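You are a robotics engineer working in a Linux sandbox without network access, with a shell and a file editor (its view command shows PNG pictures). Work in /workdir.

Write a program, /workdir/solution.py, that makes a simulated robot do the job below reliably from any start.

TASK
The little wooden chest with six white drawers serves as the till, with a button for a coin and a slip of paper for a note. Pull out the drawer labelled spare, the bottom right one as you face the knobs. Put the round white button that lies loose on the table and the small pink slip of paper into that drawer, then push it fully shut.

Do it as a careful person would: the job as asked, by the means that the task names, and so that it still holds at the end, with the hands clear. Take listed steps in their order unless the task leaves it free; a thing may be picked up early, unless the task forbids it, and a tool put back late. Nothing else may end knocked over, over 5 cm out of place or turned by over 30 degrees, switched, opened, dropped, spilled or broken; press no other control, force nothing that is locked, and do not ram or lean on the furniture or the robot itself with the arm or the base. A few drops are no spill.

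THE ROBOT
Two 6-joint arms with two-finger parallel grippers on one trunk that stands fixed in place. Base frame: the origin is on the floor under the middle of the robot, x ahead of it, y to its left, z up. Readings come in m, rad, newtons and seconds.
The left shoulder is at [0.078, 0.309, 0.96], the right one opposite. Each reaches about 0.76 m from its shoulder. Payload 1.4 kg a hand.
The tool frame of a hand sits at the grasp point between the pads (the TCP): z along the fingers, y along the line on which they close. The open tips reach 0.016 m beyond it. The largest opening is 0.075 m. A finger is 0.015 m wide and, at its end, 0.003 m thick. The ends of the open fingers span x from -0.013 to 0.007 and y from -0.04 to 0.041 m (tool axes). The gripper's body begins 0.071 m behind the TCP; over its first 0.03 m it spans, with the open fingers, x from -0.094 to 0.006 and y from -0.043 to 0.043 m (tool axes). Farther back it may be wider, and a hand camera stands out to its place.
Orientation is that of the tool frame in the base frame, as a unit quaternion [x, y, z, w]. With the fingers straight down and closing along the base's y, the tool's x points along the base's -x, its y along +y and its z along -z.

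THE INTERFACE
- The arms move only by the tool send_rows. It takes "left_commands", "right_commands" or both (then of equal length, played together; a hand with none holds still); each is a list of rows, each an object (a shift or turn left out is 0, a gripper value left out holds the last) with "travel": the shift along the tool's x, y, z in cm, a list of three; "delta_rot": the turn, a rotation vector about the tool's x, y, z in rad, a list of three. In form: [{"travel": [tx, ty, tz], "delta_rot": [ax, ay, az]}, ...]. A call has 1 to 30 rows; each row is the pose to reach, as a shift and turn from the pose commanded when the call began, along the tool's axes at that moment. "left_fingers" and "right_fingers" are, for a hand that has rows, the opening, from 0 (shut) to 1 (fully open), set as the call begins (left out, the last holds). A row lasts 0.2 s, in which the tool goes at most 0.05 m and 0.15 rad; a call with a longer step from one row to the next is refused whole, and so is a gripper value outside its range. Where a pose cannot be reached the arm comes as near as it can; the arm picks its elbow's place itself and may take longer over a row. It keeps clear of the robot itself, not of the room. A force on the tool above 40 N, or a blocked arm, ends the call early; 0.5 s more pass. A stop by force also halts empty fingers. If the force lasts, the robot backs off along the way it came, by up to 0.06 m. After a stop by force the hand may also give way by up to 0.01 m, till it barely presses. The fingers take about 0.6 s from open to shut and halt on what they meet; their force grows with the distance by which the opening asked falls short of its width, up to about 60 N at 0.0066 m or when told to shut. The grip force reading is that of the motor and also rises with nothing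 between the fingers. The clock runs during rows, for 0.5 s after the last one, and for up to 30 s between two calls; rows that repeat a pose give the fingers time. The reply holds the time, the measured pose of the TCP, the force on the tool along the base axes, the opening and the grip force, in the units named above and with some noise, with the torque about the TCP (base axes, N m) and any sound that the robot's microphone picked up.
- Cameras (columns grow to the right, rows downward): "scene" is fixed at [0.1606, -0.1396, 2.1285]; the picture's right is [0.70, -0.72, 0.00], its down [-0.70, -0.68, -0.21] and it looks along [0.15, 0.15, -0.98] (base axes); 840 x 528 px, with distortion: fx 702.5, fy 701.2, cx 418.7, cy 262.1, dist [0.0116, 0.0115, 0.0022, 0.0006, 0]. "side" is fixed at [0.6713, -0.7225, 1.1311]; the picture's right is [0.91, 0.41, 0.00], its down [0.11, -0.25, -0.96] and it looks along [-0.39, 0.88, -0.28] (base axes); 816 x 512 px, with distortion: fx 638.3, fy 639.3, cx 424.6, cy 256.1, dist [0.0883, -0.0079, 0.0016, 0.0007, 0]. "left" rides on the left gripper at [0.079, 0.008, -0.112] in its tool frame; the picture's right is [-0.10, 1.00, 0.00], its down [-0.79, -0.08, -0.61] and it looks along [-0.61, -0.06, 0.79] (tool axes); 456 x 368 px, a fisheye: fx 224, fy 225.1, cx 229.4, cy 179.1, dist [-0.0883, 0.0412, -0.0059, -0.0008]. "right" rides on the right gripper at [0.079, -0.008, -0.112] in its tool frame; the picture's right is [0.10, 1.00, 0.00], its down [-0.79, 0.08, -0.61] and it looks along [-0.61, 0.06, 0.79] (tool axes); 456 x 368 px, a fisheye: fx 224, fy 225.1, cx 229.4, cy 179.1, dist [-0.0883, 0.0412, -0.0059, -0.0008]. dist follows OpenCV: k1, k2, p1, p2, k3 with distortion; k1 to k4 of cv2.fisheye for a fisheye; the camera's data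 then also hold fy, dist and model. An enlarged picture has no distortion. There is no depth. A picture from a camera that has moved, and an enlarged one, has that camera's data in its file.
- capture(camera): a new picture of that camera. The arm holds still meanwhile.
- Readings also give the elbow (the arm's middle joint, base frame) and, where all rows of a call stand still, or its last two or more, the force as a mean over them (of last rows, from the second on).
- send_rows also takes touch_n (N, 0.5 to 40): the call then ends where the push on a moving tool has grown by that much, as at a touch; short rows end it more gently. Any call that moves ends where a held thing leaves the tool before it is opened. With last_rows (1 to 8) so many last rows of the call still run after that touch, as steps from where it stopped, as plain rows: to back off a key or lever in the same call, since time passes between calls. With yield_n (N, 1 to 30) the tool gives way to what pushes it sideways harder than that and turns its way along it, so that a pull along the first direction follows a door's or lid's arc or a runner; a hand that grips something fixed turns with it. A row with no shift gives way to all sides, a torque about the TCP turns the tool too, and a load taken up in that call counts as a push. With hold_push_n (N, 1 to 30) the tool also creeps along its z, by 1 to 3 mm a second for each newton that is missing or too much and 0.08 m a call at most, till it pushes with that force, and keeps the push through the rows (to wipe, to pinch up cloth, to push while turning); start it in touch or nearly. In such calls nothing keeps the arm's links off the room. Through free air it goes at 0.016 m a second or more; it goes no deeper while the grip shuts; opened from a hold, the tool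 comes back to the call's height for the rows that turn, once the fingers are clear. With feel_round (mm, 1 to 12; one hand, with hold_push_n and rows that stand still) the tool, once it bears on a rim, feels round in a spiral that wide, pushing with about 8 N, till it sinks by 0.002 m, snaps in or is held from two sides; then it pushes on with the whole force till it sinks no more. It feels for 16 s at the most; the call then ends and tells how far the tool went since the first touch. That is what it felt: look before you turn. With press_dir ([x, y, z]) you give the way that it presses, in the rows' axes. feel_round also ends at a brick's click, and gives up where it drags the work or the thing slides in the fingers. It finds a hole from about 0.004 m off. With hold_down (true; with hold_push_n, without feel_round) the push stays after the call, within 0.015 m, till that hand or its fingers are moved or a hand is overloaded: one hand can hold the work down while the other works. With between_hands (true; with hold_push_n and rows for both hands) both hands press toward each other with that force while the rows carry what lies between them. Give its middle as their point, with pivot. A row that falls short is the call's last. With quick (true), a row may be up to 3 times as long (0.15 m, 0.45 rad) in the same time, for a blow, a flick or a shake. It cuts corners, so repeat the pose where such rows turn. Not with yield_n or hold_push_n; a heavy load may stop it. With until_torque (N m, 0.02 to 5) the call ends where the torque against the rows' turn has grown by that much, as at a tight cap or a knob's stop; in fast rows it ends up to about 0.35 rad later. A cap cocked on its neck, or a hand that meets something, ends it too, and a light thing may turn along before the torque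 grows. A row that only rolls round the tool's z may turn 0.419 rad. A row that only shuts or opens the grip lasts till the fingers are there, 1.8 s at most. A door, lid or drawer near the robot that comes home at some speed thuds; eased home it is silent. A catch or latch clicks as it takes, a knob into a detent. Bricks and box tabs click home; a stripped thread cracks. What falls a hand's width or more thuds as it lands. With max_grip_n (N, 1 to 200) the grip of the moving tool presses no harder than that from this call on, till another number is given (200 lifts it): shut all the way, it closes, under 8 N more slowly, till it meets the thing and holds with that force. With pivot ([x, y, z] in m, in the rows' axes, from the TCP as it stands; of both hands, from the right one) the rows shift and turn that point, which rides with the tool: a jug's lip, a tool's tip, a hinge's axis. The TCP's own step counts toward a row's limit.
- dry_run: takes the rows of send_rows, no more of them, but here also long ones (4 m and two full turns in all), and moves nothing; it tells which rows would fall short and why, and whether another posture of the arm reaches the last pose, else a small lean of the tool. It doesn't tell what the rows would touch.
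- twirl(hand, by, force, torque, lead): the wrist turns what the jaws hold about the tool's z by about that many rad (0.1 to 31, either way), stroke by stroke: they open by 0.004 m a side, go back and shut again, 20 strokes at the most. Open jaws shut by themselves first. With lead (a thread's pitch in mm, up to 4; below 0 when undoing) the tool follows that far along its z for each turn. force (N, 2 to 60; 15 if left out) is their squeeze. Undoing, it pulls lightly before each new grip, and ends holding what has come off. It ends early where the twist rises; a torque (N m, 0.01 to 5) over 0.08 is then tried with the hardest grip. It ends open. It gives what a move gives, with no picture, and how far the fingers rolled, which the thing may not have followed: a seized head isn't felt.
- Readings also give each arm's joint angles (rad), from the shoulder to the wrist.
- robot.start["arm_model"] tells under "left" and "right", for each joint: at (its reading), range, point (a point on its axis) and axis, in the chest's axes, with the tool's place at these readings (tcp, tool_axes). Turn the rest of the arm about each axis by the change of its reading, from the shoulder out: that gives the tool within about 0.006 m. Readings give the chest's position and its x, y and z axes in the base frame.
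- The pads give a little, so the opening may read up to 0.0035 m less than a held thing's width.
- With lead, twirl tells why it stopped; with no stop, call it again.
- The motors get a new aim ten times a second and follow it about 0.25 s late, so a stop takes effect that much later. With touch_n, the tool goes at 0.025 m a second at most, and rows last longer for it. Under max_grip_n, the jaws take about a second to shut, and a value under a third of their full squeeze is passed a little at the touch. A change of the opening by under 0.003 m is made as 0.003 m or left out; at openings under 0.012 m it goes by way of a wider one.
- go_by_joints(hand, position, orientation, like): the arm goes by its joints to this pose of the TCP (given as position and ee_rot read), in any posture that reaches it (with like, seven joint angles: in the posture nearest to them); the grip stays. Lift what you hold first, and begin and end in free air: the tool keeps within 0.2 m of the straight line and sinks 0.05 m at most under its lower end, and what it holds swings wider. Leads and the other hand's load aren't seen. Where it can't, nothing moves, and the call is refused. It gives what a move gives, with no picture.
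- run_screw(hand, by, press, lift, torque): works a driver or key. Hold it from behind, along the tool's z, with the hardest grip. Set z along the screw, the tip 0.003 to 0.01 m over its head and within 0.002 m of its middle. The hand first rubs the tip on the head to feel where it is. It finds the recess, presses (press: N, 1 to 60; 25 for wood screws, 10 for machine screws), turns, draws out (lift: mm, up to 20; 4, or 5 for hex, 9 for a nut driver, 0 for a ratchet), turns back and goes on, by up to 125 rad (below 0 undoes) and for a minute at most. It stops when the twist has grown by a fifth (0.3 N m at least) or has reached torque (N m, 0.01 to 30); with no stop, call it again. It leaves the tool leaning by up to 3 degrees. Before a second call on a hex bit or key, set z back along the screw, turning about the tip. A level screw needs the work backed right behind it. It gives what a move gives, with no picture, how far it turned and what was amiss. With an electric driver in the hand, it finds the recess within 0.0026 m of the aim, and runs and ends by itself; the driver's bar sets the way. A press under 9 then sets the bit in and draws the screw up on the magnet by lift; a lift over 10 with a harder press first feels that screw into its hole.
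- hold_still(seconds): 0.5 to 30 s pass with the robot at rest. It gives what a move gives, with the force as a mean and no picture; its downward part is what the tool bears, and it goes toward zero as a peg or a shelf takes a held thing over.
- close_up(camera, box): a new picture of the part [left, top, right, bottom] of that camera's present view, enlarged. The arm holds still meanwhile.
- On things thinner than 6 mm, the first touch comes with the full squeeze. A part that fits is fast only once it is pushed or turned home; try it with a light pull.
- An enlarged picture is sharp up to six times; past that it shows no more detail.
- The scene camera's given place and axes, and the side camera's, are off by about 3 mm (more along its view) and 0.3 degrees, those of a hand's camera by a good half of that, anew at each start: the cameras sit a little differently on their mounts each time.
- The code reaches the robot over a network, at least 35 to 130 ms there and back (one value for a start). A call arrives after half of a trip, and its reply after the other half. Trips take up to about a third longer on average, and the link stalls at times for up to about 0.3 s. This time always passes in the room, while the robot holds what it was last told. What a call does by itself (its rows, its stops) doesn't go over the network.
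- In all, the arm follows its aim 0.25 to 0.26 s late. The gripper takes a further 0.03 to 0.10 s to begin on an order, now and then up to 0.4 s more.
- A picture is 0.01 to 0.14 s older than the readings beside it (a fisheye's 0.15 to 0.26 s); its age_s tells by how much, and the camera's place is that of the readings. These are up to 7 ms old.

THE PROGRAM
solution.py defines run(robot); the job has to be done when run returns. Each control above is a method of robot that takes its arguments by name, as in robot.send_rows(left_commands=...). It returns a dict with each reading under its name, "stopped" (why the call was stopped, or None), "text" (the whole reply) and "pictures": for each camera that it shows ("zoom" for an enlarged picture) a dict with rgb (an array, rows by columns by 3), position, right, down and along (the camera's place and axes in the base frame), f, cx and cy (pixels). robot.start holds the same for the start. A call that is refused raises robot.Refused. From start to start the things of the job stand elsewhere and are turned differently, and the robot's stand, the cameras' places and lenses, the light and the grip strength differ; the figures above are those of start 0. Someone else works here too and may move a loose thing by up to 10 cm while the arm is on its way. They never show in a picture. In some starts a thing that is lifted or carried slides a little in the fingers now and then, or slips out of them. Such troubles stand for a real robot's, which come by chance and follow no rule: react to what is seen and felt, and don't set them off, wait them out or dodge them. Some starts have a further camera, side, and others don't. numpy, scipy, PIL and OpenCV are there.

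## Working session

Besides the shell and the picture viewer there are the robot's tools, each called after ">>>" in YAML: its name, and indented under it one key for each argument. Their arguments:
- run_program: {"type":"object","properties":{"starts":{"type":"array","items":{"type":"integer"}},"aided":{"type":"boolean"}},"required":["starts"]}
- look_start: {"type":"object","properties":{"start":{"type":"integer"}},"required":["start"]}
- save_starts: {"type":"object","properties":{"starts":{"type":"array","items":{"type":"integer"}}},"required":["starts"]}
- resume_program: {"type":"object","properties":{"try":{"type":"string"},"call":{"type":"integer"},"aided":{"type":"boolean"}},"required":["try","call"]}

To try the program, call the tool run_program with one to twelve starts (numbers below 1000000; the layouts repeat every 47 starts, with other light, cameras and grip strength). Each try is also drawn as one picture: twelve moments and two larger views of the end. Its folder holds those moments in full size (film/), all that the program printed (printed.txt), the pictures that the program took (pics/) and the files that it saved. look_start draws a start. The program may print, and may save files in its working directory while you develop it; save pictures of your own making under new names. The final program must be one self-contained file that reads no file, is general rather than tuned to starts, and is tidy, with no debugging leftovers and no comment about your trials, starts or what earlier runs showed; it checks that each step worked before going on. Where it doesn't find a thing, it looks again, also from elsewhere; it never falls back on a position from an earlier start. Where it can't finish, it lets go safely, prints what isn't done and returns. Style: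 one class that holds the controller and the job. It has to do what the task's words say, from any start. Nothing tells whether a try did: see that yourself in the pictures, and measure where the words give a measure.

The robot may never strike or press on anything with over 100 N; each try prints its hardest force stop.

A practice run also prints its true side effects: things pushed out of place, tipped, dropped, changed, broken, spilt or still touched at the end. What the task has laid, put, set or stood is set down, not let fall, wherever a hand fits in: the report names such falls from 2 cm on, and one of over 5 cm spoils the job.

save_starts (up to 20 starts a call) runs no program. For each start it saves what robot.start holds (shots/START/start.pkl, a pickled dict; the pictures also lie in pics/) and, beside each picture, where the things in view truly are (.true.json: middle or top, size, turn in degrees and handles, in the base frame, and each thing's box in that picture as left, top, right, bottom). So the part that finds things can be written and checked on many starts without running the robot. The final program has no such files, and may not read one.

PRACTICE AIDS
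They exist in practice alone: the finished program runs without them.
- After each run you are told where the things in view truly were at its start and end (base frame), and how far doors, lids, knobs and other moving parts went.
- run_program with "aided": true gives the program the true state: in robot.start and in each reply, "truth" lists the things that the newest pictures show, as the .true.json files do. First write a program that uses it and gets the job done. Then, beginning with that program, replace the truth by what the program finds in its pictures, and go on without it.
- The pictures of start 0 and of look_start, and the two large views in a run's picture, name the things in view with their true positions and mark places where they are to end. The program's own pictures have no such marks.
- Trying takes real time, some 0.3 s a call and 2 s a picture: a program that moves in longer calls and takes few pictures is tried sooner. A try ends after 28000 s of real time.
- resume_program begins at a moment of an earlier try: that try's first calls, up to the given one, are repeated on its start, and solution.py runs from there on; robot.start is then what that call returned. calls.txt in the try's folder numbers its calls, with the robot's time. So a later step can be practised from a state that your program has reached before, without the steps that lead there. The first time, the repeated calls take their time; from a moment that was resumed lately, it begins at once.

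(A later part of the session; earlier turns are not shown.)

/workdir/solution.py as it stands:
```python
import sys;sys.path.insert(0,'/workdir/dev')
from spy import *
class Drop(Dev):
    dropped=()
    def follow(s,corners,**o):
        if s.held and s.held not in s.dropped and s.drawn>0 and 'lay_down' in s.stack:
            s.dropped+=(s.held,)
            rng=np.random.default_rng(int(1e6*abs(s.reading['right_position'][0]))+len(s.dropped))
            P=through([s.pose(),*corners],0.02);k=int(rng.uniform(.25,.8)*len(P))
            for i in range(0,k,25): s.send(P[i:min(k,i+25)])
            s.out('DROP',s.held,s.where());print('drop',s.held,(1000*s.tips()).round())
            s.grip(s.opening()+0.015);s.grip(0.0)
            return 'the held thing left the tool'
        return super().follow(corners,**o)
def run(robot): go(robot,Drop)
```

>>> run_program:
  starts: [245,237,251]
  aided: true

```text
start 245: the program ran to its end; ended at 360 s after 294 calls; force stops 0; side effects: none; picture: runs/029_start245/film.png
truly, at the start (base frame, m): spare drawer middle [0.495, 0.065, 0.782], slid to 0.0 (shut 0.0, open 0.095); button middle [0.515, -0.153, 0.762], turned -65.0 degrees; pink offcut of collage paper middle [0.311, 0.071, 0.761], its own corners [[0.312, 0.042, 0.76], [0.337, 0.085, 0.76], [0.311, 0.1, 0.76], [0.286, 0.057, 0.76]], 100% lying open; papered torso middle [0.206, 0.553, 0.766], turned -45.0 degrees; brown offcut of collage paper middle [0.318, 0.58, 0.761], its own corners [[0.298, 0.558, 0.76], [0.346, 0.573, 0.76], [0.337, 0.602, 0.76], [0.29, 0.587, 0.76]], 100% lying open; buds drawer middle [0.348, 0.212, 0.838], slid to 0.0 (shut 0.0, open 0.095); white torso middle [0.153, 0.606, 0.766], turned -45.0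 degrees; pearl flourish middle [0.265, 0.647, 0.762], turned -45.0 degrees; pearl flourish middle [0.236, 0.676, 0.762], turned -45.0 degrees; glue sticks drawer middle [0.348, 0.212, 0.782], slid to 0.0 (shut 0.0, open 0.095); flourish card middle [0.222, 0.69, 0.76], turned -45.0 degrees; buttons drawer middle [0.495, 0.065, 0.838], slid to 0.0 (shut 0.0, open 0.095); rhinestone flourish middle [0.207, 0.704, 0.762], turned -45.0 degrees; bare torso middle [0.1, 0.659, 0.766], turned -45.0 degrees; peach-rose dress form middle [0.539, 0.396, 0.779], turned -38.0 degrees; blossoms drawer middle [0.421, 0.139, 0.838], slid to 0.0 (shut 0.0, open 0.095)
truly, at the end (base frame, m): spare drawer middle [0.495, 0.065, 0.782], slid to 0.0 (shut 0.0, open 0.095); button middle [0.494, 0.063, 0.773], turned -109.0 degrees; pink offcut of collage paper middle [0.504, 0.071, 0.776], its own corners [[0.533, 0.07, 0.771], [0.491, 0.049, 0.786], [0.479, 0.072, 0.786], [0.518, 0.096, 0.772]], 100% lying open; buttons drawer middle [0.495, 0.065, 0.838], slid to 0.0 (shut 0.0, open 0.095); papered torso middle [0.206, 0.553, 0.766], turned -45.0 degrees; brown offcut of collage paper middle [0.318, 0.58, 0.761], its own corners [[0.298, 0.558, 0.76], [0.346, 0.573, 0.76], [0.337, 0.602, 0.76], [0.29, 0.587, 0.76]], 100% lying open; blossoms drawer middle [0.421, 0.139, 0.838], slid to 0.0 (shut 0.0, open 0.095); white torso middle [0.153, 0.606, 0.766], turned -45.0 degrees; buds drawer middle [0.348, 0.212, 0.838], slid to 0.0 (shut 0.0, open 0.095); pearl flourish middle [0.265, 0.647, 0.762], turned -45.0 degrees; trim chest middle [0.435, 0.152, 0.819], turned -45.0 degrees; white paper rose middle [0.662, 0.054, 0.772], turned -180.0 degrees; cameos drawer middle [0.421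, 0.139, 0.782], slid to 0.0 (shut 0.0, open 0.095); white paper rose middle [0.696, 0.019, 0.772], turned -82.0 degrees; pearl flourish middle [0.236, 0.676, 0.762], turned -45.0 degrees; green rose tray middle [0.696, 0.053, 0.767], turned -45.0 degrees
truly, parts that move: spare drawer slides from 0 (shut) to 95 (open) mm: 0 at the start, 0 to 95 on the way, 0 at the end; buds drawer slides from 0 (shut) to 95 (open) mm: 0 at the start, 0 to 0 on the way, 0 at the end; glue sticks drawer slides from 0 (shut) to 95 (open) mm: 0 at the start, 0 to 0 on the way, 0 at the end; buttons drawer slides from 0 (shut) to 95 (open) mm: 0 at the start, 0 to 0 on the way, 0 at the end; blossoms drawer slides from 0 (shut) to 95 (open) mm: 0 at the start, 0 to 0 on the way, 0 at the end; cameos drawer slides from 0 (shut) to 95 (open) mm: 0 at the start, 0 to 0 on the way, 0 at the end
drop button [  64. -128.   82.]
The hand has lost the button; looking for it.
drop slip [ 157. -142.   67.]
The hand has lost the slip; looking for it.
Done: the button and the slip are in the drawer, and it is shut.

start 237: the program ran to its end; ended at 330 s after 258 calls; force stops 0; side effects: none; picture: runs/029_start237/film.png
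truly, at the start (base frame, m): spare drawer middle [0.459, 0.03, 0.782], slid to 0.0 (shut 0.0, open 0.095); button middle [0.487, -0.246, 0.762], turned -58.0 degrees; pink offcut of collage paper middle [0.276, 0.035, 0.761], its own corners [[0.276, 0.006, 0.76], [0.301, 0.05, 0.76], [0.275, 0.065, 0.76], [0.25, 0.021, 0.76]], 100% lying open; brown offcut of collage paper middle [0.283, 0.545, 0.761], its own corners [[0.263, 0.523, 0.76], [0.311, 0.538, 0.76], [0.302, 0.566, 0.76], [0.254, 0.552, 0.76]], 100% lying open; papered torso middle [0.171, 0.517, 0.766], turned -45.0 degrees; buds drawer middle [0.312, 0.177, 0.838], slid to 0.0 (shut 0.0, open 0.095); pearl flourish middle [0.23, 0.611, 0.762], turned -45.0 degrees; buttons drawer middle [0.459, 0.03, 0.838], slid to 0.0 (shut 0.0, open 0.095); peach-rose dress form middle [0.503, 0.361, 0.779], turned -38.0 degrees; white torso middle [0.118, 0.57, 0.766], turned -45.0 degrees; glue sticks drawer middle [0.312, 0.177, 0.782], slid to 0.0 (shut 0.0, open 0.095); pearl flourish middle [0.201, 0.64, 0.762], turned -45.0 degrees; blossoms drawer middle [0.386, 0.103, 0.838], slid to 0.0 (shut 0.0, open 0.095); pearl-trimmed dress form middle [0.581, 0.315, 0.872], turned -57.0 degrees; flourish card middle [0.187, 0.654, 0.76], turned -45.0 degrees; kraft paper sheet middle [0.534, 0.379, 0.761], its own corners [[0.218, 0.398, 0.76], [0.564, 0.052, 0.76], [0.861, 0.35, 0.76], [0.516, 0.695, 0.76]], 100% lying open
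truly, at the end (base frame, m): spare drawer middle [0.459, 0.03, 0.782], slid to 0.0 (shut 0.0, open 0.095); button middle [0.465, 0.034, 0.773], turned -83.0 degrees; pink offcut of collage paper middle [0.477, 0.029, 0.775], its own corners [[0.504, 0.038, 0.771], [0.472, 0.0, 0.774], [0.45, 0.02, 0.779], [0.483, 0.057, 0.776]], 100% lying open; buttons drawer middle [0.459, 0.03, 0.838], slid to 0.0 (shut 0.0, open 0.095); brown offcut of collage paper middle [0.283, 0.545, 0.761], its own corners [[0.263, 0.523, 0.76], [0.311, 0.538, 0.76], [0.302, 0.566, 0.76], [0.254, 0.552, 0.76]], 100% lying open; papered torso middle [0.171, 0.517, 0.766], turned -45.0 degrees; blossoms drawer middle [0.386, 0.103, 0.838], slid to 0.0 (shut 0.0, open 0.095); buds drawer middle [0.312, 0.177, 0.838], slid to 0.0 (shut 0.0, open 0.095); white paper rose middle [0.627, 0.018, 0.772], turned -180.0 degrees; trim chest middle [0.399, 0.117, 0.819], turned -45.0 degrees; pearl flourish middle [0.23, 0.611, 0.762], turned -45.0 degrees; cameos drawer middle [0.386, 0.103, 0.782], slid to 0.0 (shut 0.0, open 0.095); white paper rose middle [0.66, -0.016, 0.772], turned -82.0 degrees; peach-rose dress form middle [0.503, 0.361, 0.779], turned -38.0 degrees; white torso middle [0.118, 0.57, 0.766], turned -45.0 degrees; green rose tray middle [0.661, 0.018, 0.767], turned -45.0 degrees
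truly, parts that move: spare drawer slides from 0 (shut) to 95 (open) mm: 0 at the start, 0 to 95 on the way, 0 at the end; buds drawer slides from 0 (shut) to 95 (open) mm: 0 at the start, 0 to 0 on the way, 0 at the end; buttons drawer slides from 0 (shut) to 95 (open) mm: 0 at the start, 0 to 0 on the way, 0 at the end; glue sticks drawer slides from 0 (shut) to 95 (open) mm: 0 at the start, 0 to 0 on the way, 0 at the end; blossoms drawer slides from 0 (shut) to 95 (open) mm: 0 at the start, 0 to 0 on the way, 0 at the end; cameos drawer slides from 0 (shut) to 95 (open) mm: 0 at the start, 0 to 0 on the way, 0 at the end
drop button [  83. -130.   83.]
The hand has lost the button; looking for it.
drop slip [ 145. -135.   76.]
The hand has lost the slip; looking for it.
Done: the button and the slip are in the drawer, and it is shut.

start 251: the program ran to its end; ended at 389 s after 295 calls; force stops 0; side effects: none; picture: runs/029_start251/film.png
truly, at the start (base frame, m): spare drawer middle [0.424, 0.065, 0.782], slid to 0.0 (shut 0.0, open 0.095); button middle [0.417, -0.154, 0.762], turned -106.0 degrees; pink offcut of collage paper middle [0.24, 0.071, 0.761], its own corners [[0.241, 0.042, 0.76], [0.266, 0.085, 0.76], [0.24, 0.1, 0.76], [0.215, 0.057, 0.76]], 100% lying open; brown offcut of collage paper middle [0.247, 0.58, 0.761], its own corners [[0.228, 0.558, 0.76], [0.276, 0.573, 0.76], [0.267, 0.601, 0.76], [0.219, 0.587, 0.76]], 100% lying open; papered torso middle [0.136, 0.553, 0.766], turned -45.0 degrees; buds drawer middle [0.277, 0.212, 0.838], slid to 0.0 (shut 0.0, open 0.095); peach-rose dress form middle [0.468, 0.396, 0.779], turned -38.0 degrees; pearl flourish middle [0.195, 0.646, 0.762], turned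 -45.0 degrees; pearl-trimmed dress form middle [0.546, 0.35, 0.872], turned -57.0 degrees; glue sticks drawer middle [0.277, 0.212, 0.782], slid to 0.0 (shut 0.0, open 0.095); white torso middle [0.082, 0.606, 0.766], turned -45.0 degrees; pearl flourish middle [0.166, 0.675, 0.762], turned -45.0 degrees; kraft paper sheet middle [0.499, 0.414, 0.761], its own corners [[0.183, 0.433, 0.76], [0.528, 0.087, 0.76], [0.826, 0.385, 0.76], [0.481, 0.73, 0.76]], 100% lying open; flourish card middle [0.152, 0.689, 0.76], turned -45.0 degrees; trim chest middle [0.364, 0.152, 0.819], turned -45.0 degrees; rhinestone flourish middle [0.137, 0.704, 0.762], turned -45.0 degrees
truly, at the end (base frame, m): spare drawer middle [0.424, 0.065, 0.782], slid to -0.0 (shut 0.0, open 0.095); button middle [0.427, 0.067, 0.773], turned -121.0 degrees; pink offcut of collage paper middle [0.44, 0.066, 0.774], its own corners [[0.446, 0.094, 0.772], [0.411, 0.059, 0.775], [0.433, 0.037, 0.774], [0.468, 0.073, 0.771]], 100% lying open; buttons drawer middle [0.424, 0.065, 0.838], slid to 0.0 (shut 0.0, open 0.095); button middle [0.44, 0.08, 0.829], turned 115.0 degrees; brown offcut of collage paper middle [0.247, 0.58, 0.761], its own corners [[0.228, 0.558, 0.76], [0.276, 0.573, 0.76], [0.267, 0.601, 0.76], [0.219, 0.587, 0.76]], 100% lying open; blossoms drawer middle [0.351, 0.138, 0.838], slid to 0.0 (shut 0.0, open 0.095); papered torso middle [0.136, 0.553, 0.766], turned -45.0 degrees; buds drawer middle [0.277, 0.212, 0.838], slid to 0.0 (shut 0.0, open 0.095); trim chest middle [0.364, 0.152, 0.819], turned -45.0 degrees; white paper rose middle [0.592, 0.053, 0.772], turned -180.0 degrees; peach-rose dress form middle [0.468, 0.396, 0.779], turned -38.0 degrees; cameos drawer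 middle [0.351, 0.138, 0.782], slid to 0.0 (shut 0.0, open 0.095); white paper rose middle [0.625, 0.019, 0.772], turned -82.0 degrees; pearl flourish middle [0.195, 0.646, 0.762], turned -45.0 degrees; pearl-trimmed dress form middle [0.546, 0.35, 0.872], turned -57.0 degrees
truly, parts that move: spare drawer slides from 0 (shut) to 95 (open) mm: 0 at the start, 0 to 95 on the way, -0 at the end; buds drawer slides from 0 (shut) to 95 (open) mm: 0 at the start, 0 to 0 on the way, 0 at the end; glue sticks drawer slides from 0 (shut) to 95 (open) mm: 0 at the start, 0 to 0 on the way, 0 at the end; buttons drawer slides from 0 (shut) to 95 (open) mm: 0 at the start, 0 to 0 on the way, 0 at the end; blossoms drawer slides from 0 (shut) to 95 (open) mm: 0 at the start, 0 to 0 on the way, 0 at the end; cameos drawer slides from 0 (shut) to 95 (open) mm: 0 at the start, 0 to 0 on the way, 0 at the end
drop button [ 107. -146.   78.]
The hand has lost the button; looking for it.
drop slip [ 70. -95. 104.]
The hand has lost the slip; looking for it.
Done: the button and the slip are in the drawer, and it is shut.
```

```bash
cd /workdir && cp dev/till.py solution.py && cmp dev/till.py dev/till_v7.py && wc solution.py && python -c "import ast;ast.parse(open('solution.py').read())" && sed -n 1,330p solution.py
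```

```text
 1225  7707 62914 solution.py
"""Put the loose white button and the pink slip into the chest's spare drawer, and push it shut.

The right hand does the work. Poses are kept in the chest's frame: its origin is on the table under
the middle of the spare drawer's front, x to the right, y into the chest, z up. The arm's readings
are corrected by matching the chest's outlines in the pictures of the hand's camera.
"""
import functools
import itertools

import cv2
import numpy as np
from scipy.spatial.transform import Rotation

X, Y, Z = np.eye(3)

# The things of the job (m).
TABLE_Z = 0.76
CASE_LO, CASE_HI = np.array([-0.263, 0.0, 0.0]), np.array([0.055, 0.13, 0.118])
COLUMNS, ROWS = (0.0, -0.104, -0.208), (0.0, 0.056)
FACE_HALF, FACE_Y, FACE_LO, FACE_HI = 0.048, -0.0046, 0.0076, 0.0558
KNOB, KNOB_RADII = np.array([0.0, -0.0188, 0.0253]), np.array([0.0079, 0.0058, 0.0079])
INNER_HALF, WALL_TOP, FLOOR_Z, DRAWN_OUT = 0.043, 0.052, 0.010, 0.094
BUTTON, SLIP = "button", "slip"
BUTTON_RADIUS, SLIP_HALF = 0.011, np.array([0.025, 0.015])
THICKNESS = {BUTTON: 0.004, SLIP: 0.0005}
LEAST_GRIP = {BUTTON: 0.016, SLIP: 0.0007}

# Where the work is done: the slip is taken where it juts over the table's edge, right of the chest.
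STATION_X, OVERHANG = 0.2, 0.015
SLIP_RESTS = [(x, y) for y in (-0.115, -0.08, -0.04) for x in (0.19, 0.15)]
BUTTON_RESTS = [(0.16, -0.02), (0.16, -0.05), (0.21, -0.035), (0.15, -0.11), (0.23, -0.11)]
APART = 0.052

# Places to look from: the fingertips, their heading and their pitch.
CHEST_VIEWS = [((0.0, -0.10, 0.19), 90, 20), ((0.12, -0.09, 0.17), 125, 25)]
EDGE_VIEWS = [((0.12, -0.085, 0.11), 140, 12), ((0.06, -0.085, 0.14), 130, 15)]
TABLE_VIEWS = [((0.08, -0.085, 0.15), 100, 15), ((0.18, 0.03, 0.14), 100, 40), ((-0.07, -0.06, 0.15), 130, 15),
               ((0.22, -0.1, 0.13), 80, 20), ((0.0, -0.07, 0.15), 90, 30)]
FRONT_VIEWS = [((0.08, -0.09, 0.09), 125, 30), ((0.1, -0.06, 0.12), 135, 25)]
INSIDE_VIEWS = [((0.0, -0.01, 0.15), 90, 20), ((0.02, -0.03, 0.15), 120, 20), ((0.0, -0.055, 0.13), 155, 16),
                ((0.02, -0.05, 0.12), 70, 20)]

# Ways to hold the hand over the table, the preferred ones first: heading and pitch for taking the button;
# pitch and lean for sliding things, which the fingertips grip only while they stand fairly upright.
HEADINGS = sorted(range(-20, 181, 10), key=lambda heading: abs(heading - 108))
GRASPS = sorted(itertools.product(HEADINGS, (5, 15, 25, 35, 45)),
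                key=lambda grasp: abs(grasp[0] - 108) + 2.5 * abs(grasp[1] - 18))
UPRIGHT, SLANTED = [(12, 0), (22, 0), (32, 0)], [(42, 0), (42, 10)]
LEANING = [(pitch, side * lean) for pitch, lean in ((33, 10), (20, 18), (10, 27), (3, 31), (24, 24))
           for side in (-1, 1)]

# Points on the way round the chest.
DETOURS = [(0.13, -0.07), (0.06, -0.13), (0.17, -0.12)]

# The robot.
BEAM_LO, BEAM_HI = np.array([-0.08, -0.435, 0.795]), np.array([0.167, 0.435, 0.87])
JOINTS = [0, 1, 3, 4, 5, 6]
STRETCHED = np.radians(30)
MAX_OPENING = 0.075
FIELD = np.radians(60)
TIP = np.array([0.0, 0.0, 0.016])
FINGER_PROFILE = np.array([(-0.0334, 0.0, -0.0223), (-0.0075, 0.0, 0.0156), (0.006, 0.0, 0.0156),
                           (0.006, 0.0026, 0.0156), (0.006, 0.0073, -0.011), (0.006, 0.0194, -0.04)])

# Expected errors: of the camera's mount; of the six joints and the chest's place; the joints' play.
MOUNT_SD = np.array([0.003, 0.003, 0.003, 0.0017, 0.0017, 0.0035])
OFFSET_SD = np.r_[np.radians([1.0, 1.3, 1.6, 3.0, 2.5, 3.5]), 0.012, 0.012, 0.007, np.radians(2.0)]
PLAY_SD = np.radians([0.25, 0.25, 0.3, 0.5, 0.5, 0.6])


# ---------------------------------------------------------------- geometry

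def turn(vector):
    return Rotation.from_rotvec(vector).as_matrix()


def turn_of(matrix):
    return Rotation.from_matrix(matrix).as_rotvec()


def frame(rotation=np.eye(3), origin=(0.0, 0.0, 0.0)):
    pose = np.eye(4)
    pose[:3, :3], pose[:3, 3] = rotation, origin
    return pose


def inverse(pose):
    return frame(pose[:3, :3].T, -pose[:3, :3].T @ pose[:3, 3])


def carry(pose, points):
    return np.asarray(points) @ pose[:3, :3].T + pose[:3, 3]


def shifted(pose, by):
    return frame(pose[:3, :3], pose[:3, 3] + by)


def nudged(pose, change):
    """The pose after a turn and a shift (six numbers) in its own axes."""
    return pose @ frame(turn(change[:3]), change[3:])


def unit(vectors):
    return vectors / (np.linalg.norm(vectors, axis=-1, keepdims=True) + 1e-12)


def between(first, last, step, angle=0.11):
    """Poses on the straight way from first (left out) to last, at most step and angle apart."""
    shift, spin = last[:3, 3] - first[:3, 3], turn_of(last[:3, :3] @ first[:3, :3].T)
    count = int(max(1, np.ceil(np.linalg.norm(shift) / step), np.ceil(np.linalg.norm(spin) / angle)))
    return [frame(turn(spin * k / count) @ first[:3, :3], first[:3, 3] + shift * k / count)
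            for k in range(1, count + 1)]


def through(poses, step, angle=0.11):
    """Poses along the straight legs that join these, the first one left out."""
    return [pose for first, last in zip(poses, poses[1:]) for pose in between(first, last, step, angle)]


def hand_pose(tips, heading, pitch, roll=0.0, lean=0.0):
    """The pose with the fingertips at tips. In degrees: the fingers swing from straight down by
    pitch toward heading (90 is toward the chest), lean to its left, and roll about their length."""
    heading, pitch, roll, lean = np.radians([heading, pitch, roll, lean])
    rotation = turn(Z * heading) @ turn(X * lean) @ turn(-Y * pitch) @ np.diag([-1.0, 1.0, -1.0]) @ turn(Z * roll)
    return frame(rotation, np.asarray(tips, float) - rotation @ TIP)


def touch_pose(point, heading, pitch, lean=0.0):
    """As hand_pose, with the lowest edge of the fingertips at the point."""
    pose = hand_pose(point, heading, pitch, 0.0, lean)
    return shifted(pose, pose[:3, :2] @ ((0.006, 0.003) * np.sign(pose[2, :2].round(3))))


def release_pose(thing, place, pitch):
    """The pose in which the held thing touches down near this place."""
    height, roll = (0.007, 0) if thing == BUTTON else (0.024, 90)
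    return hand_pose(place + Z * height, 90, pitch, roll)


def approach(pose, distance=0.04):
    """The poses by which the hand comes to this one along its fingers."""
    return [shifted(pose, -pose[:3, 2] * back) for back in (distance, distance / 2, 0.0)]


def spaced(corners, step):
    """Points along a path with these corners, at most step apart."""
    return np.array([corners[0]] + [pose[:2, 3] for pose in through([frame(origin=(*c, 0.0)) for c in corners], step)])


@functools.lru_cache
def hand_points(opening):
    """Points on the right hand's surface, in tool axes."""
    points = []
    depths = (0.016, 0.008, 0.0, -0.01, -0.02, -0.03, -0.04, -0.05, -0.06)
    backs = (-0.006, -0.014, -0.02, -0.028, -0.037, -0.046, -0.058, -0.088, -0.097)
    for z, back in zip(depths, backs):
        outer = opening / 2 + np.interp(-z, (-0.016, 0.01, 0.053), (0.003, 0.0085, 0.026))
        points += [(x, y, z) for x in np.linspace(back, 0.006, 3 + int(-back / 0.012)) for y in (-outer, outer)]
        points += [(x, y * opening, z) for x in (back, 0.006) for y in ((-0.5, 0.5) if z >= 0 else (-0.5, 0.0, 0.5))]
    for z, half in ((-0.06, opening / 2 + 0.027), (-0.073, max(0.043, opening / 2 + 0.027)), (-0.092, 0.043)):
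        points += [(x, y, z) for x in np.linspace(-0.097, 0.006, 7) for y in np.linspace(-half, half, 6)]
    points += [(-0.044 + 0.03 * np.cos(a), 0.03 * np.sin(a), z)
               for a in np.arange(8) * np.pi / 4 for z in (-0.12, -0.15, -0.18)]
    points += [(x, -0.008, -0.116) for x in (0.0, 0.02, 0.04, 0.06)]
    points += [(x, y, z) for x, z in ((0.071, -0.119), (0.09, -0.103), (0.103, -0.122), (0.085, -0.138))
               for y in (-0.021, 0.005)]
    return np.array(points)


@functools.lru_cache
def chest_boxes(drawn):
    """Low and high corners of boxes round the case, the spare drawer's face and walls, and the knobs."""
    boxes = [(CASE_LO + Y * FACE_Y, CASE_HI),
             ((-FACE_HALF, FACE_Y - drawn, 0.0), (FACE_HALF, 0.003 - drawn, FACE_HI)),
             ((-FACE_HALF, -drawn, 0.0), (-INNER_HALF, 0.01, WALL_TOP)),
             ((INNER_HALF, -drawn, 0.0), (FACE_HALF, 0.01, WALL_TOP))]
    for x, z in itertools.product(COLUMNS, ROWS):
        centre = KNOB + (x, -drawn if x == z == 0 else 0.0, z)
        boxes.append((centre - KNOB_RADII, centre + (KNOB_RADII[0], FACE_Y - KNOB[1], KNOB_RADII[2])))
    return np.array(boxes)


def box_distance(points, boxes):
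    """The least distance of any point from any box; below zero inside one."""
    boxes = np.asarray(boxes)
    outside = np.maximum(boxes[:, None, 0] - points, points - boxes[:, None, 1])
    return (np.linalg.norm(np.maximum(outside, 0), axis=-1) + np.minimum(outside.max(-1), 0)).min()


def behind_box(points, eye, low, high):
    """Which points lie in the box or behind it, seen from eye."""
    rays = points - eye
    rays = np.where(np.abs(rays) < 1e-9, 1e-9, rays)
    first, second = (low - eye) / rays, (high - eye) / rays
    enter, leave = np.minimum(first, second).max(-1), np.maximum(first, second).min(-1)
    return (enter < leave) & (enter < 1) & (leave > 0)


def behind_hand(points, eye, opening):
    """Which points the fingers or the gripper's body hide from the hand's camera (all in tool axes)."""
    hidden = np.zeros(points.shape[:-1], bool)
    reach = np.linalg.norm(points - eye, axis=-1)
    rays = unit(points - eye)
    for distance in np.arange(0.07, 0.16, 0.005):
        x, y, z = np.moveaxis(eye + rays * distance, -1, 0)
        out = np.abs(y) - opening / 2
        finger = ((z < 0.019) & (z > -0.06) & (x < 0.009 + np.clip(-0.3 * z, 0, 0.01)) & (x > np.minimum(z, 0) - 0.018)
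                  & (out > -0.0025) & (out < 0.005 + 0.3 * (0.016 - z)))
        hidden |= (finger | (z < -0.053) & (x < 0.02) & (np.abs(y) < 0.065)) & (distance < reach)
    return hidden


# ---------------------------------------------------------------- outlines
# An outline is an array with a row for each point: its place, the edge's direction there, and the
# direction toward the edge's lighter side (zero where that depends on the light).

def straight_edge(first, last, lighter, step=0.006):
    first, last = np.array(first, float), np.array(last, float)
    count = max(2, int(np.linalg.norm(last - first) / step))
    return [(first + (last - first) * (k + 0.5) / count, unit(last - first), lighter) for k in range(count)]


def finger_outline(opening):
    edges = []
    for side in (-1, 1):
        corners = (FINGER_PROFILE + Y * opening / 2) * (1, side, 1)
        for first, last, lighter in zip(corners, corners[1:], (-side * Y, -side * Y, Z, side * Y, side * Y)):
            edges += straight_edge(first, last, lighter, 0.0025)
    return np.array(edges)


def drawer_outline(eye, place):
    """The face and the knob of the drawer that is shifted by place from the shut spare one."""
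    eye, near = eye - place, FACE_HALF - 0.003
    edges = straight_edge((-near, FACE_Y, FACE_LO), (near, FACE_Y, FACE_LO), Z)
    if place[2] == 0 or eye[2] < FACE_HI + 0.03:
        edges += straight_edge((-near, FACE_Y, FACE_HI), (near, FACE_Y, FACE_HI), -Z)
    for side in (-1, 1):
        x = side * FACE_HALF
        y = FACE_Y if (eye[0] - x) * side < 0 else 0.0
        edges += straight_edge((x, y, FACE_LO + 0.002), (x, y, FACE_HI - 0.002), -side * X, 0.004)
    view = unit((eye - KNOB) / KNOB_RADII)
    across = unit(np.cross(view, Z))
    upward = np.cross(view, across)
    for angle in np.arange(12) * np.pi / 6:
        radius = (across * np.cos(angle) + upward * np.sin(angle)) * KNOB_RADII
        point = KNOB + radius
        x, _, z = point + (point - eye) * (FACE_Y - point[1]) / (point[1] - eye[1])
        if FACE_LO + 0.002 < z < FACE_HI - 0.003 and abs(x) < near and np.hypot(x, z - KNOB[2]) > 0.005:
            edges.append((point, unit((upward * np.cos(angle) - across * np.sin(angle)) * KNOB_RADII), unit(radius)))
    return [(point + place, along, lighter) for point, along, lighter in edges]


def chest_outline(eye, drawn):
    """The edges of the chest that show from eye, apart from those of the spare drawer."""
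    edges = []
    for x, z in list(itertools.product(COLUMNS, ROWS))[1:]:
        edges += drawer_outline(eye, np.array([x, 0.0, z]))
    (left, _, _), (right, back, top) = CASE_LO, CASE_HI
    if eye[2] > top + 0.015:
        edges += straight_edge((left, 0, top), (right, 0, top), Y)
    if eye[2] > top + 0.04:
        edges += straight_edge((left, back, top), (right, back, top), 0 * Y, 0.01)
        if eye[0] < right - 0.01:
            edges += straight_edge((right, 0, top), (right, back, top), 0 * X)
    if eye[0] > right + 0.025:
        edges += straight_edge((right, 0, 0), (right, back, 0), Z, 0.004)
        edges += straight_edge((right, back, 0), (right, back, top), 0 * Y)
    edges = np.array(edges)
    if drawn == 0:
        return np.concatenate([edges, drawer_outline(eye, np.zeros(3))])
    return edges[~behind_box(edges[:, 0], eye, (-0.052, -drawn - 0.026, 0.004), (0.052, -0.003, 0.057))]


def flat_outline(thing, angle):
    """Points on the rim of the button or the slip as it lies, and the outward directions there."""
    if thing == BUTTON:
        angles = np.arange(24) * np.pi / 12
        outward = np.c_[np.cos(angles), np.sin(angles)]
        return outward * BUTTON_RADIUS, outward
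    rim = [((side, along), (side, 0)) for side in (-1, 1) for along in np.linspace(-0.7, 0.7, 5)]
    rim += [((along, side), (0, side)) for side in (-1, 1) for along in np.linspace(-0.82, 0.82, 7)]
    rim, spin = np.array(rim), turn(Z * angle)[:2, :2]
    return (rim[:, 0] * SLIP_HALF) @ spin.T, rim[:, 1] @ spin.T


# ---------------------------------------------------------------- pictures

def camera_pose(picture):
    axes = np.array([picture["right"], picture["down"], picture["along"]]).T
    return frame(Rotation.from_matrix(axes).as_matrix(), picture["position"])


def project(picture, local):
    """Pixels of points that are given in the camera's axes."""
    x, y, z = np.moveaxis(local, -1, 0)
    d = picture.get("dist")
    if picture.get("model") == "fisheye":
        r = np.hypot(x, y) + 1e-9
        t = np.minimum(np.arctan2(r, z), 1.5)
        k = t * (1 + d[0] * t**2 + d[1] * t**4 + d[2] * t**6 + d[3] * t**8) / r
        x, y = x * k, y * k
    else:
        x, y = x / np.maximum(z, 1e-3), y / np.maximum(z, 1e-3)
        if d is not None:
            r2 = np.minimum(x * x + y * y, 1.5)
            k = 1 + d[0] * r2 + d[1] * r2**2 + d[4] * r2**3
            x, y = (x * k + 2 * d[2] * x * y + d[3] * (r2 + 2 * x * x),
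                    y * k + 2 * d[3] * x * y + d[2] * (r2 + 2 * y * y))
    return np.stack([picture["cx"] + picture["f"] * x, picture["cy"] + picture.get("fy", picture["f"]) * y], -1)


def sample(image, pixels):
    """Values of a float image at these pixels; NaN outside it."""
    pixels = np.clip(pixels, -9, 9999).astype(np.float32)
    return cv2.remap(image, pixels[..., 0], pixels[..., 1], cv2.INTER_LINEAR,
                     borderMode=cv2.BORDER_CONSTANT, borderValue=(np.nan,) * 3)


def lightness(picture, weights, blur):
    return cv2.GaussianBlur(picture["rgb"].astype(np.float32) @ np.float32(weights) + 10, (0, 0), blur)


def log_colours(picture, blur):
    return np.log(cv2.GaussianBlur(picture["rgb"].astype(np.float32), (0, 0), blur) + 12)


def colours_at(picture, camera, points, blur=0.6):
    """Logarithms of red, green and blue at these points."""
```

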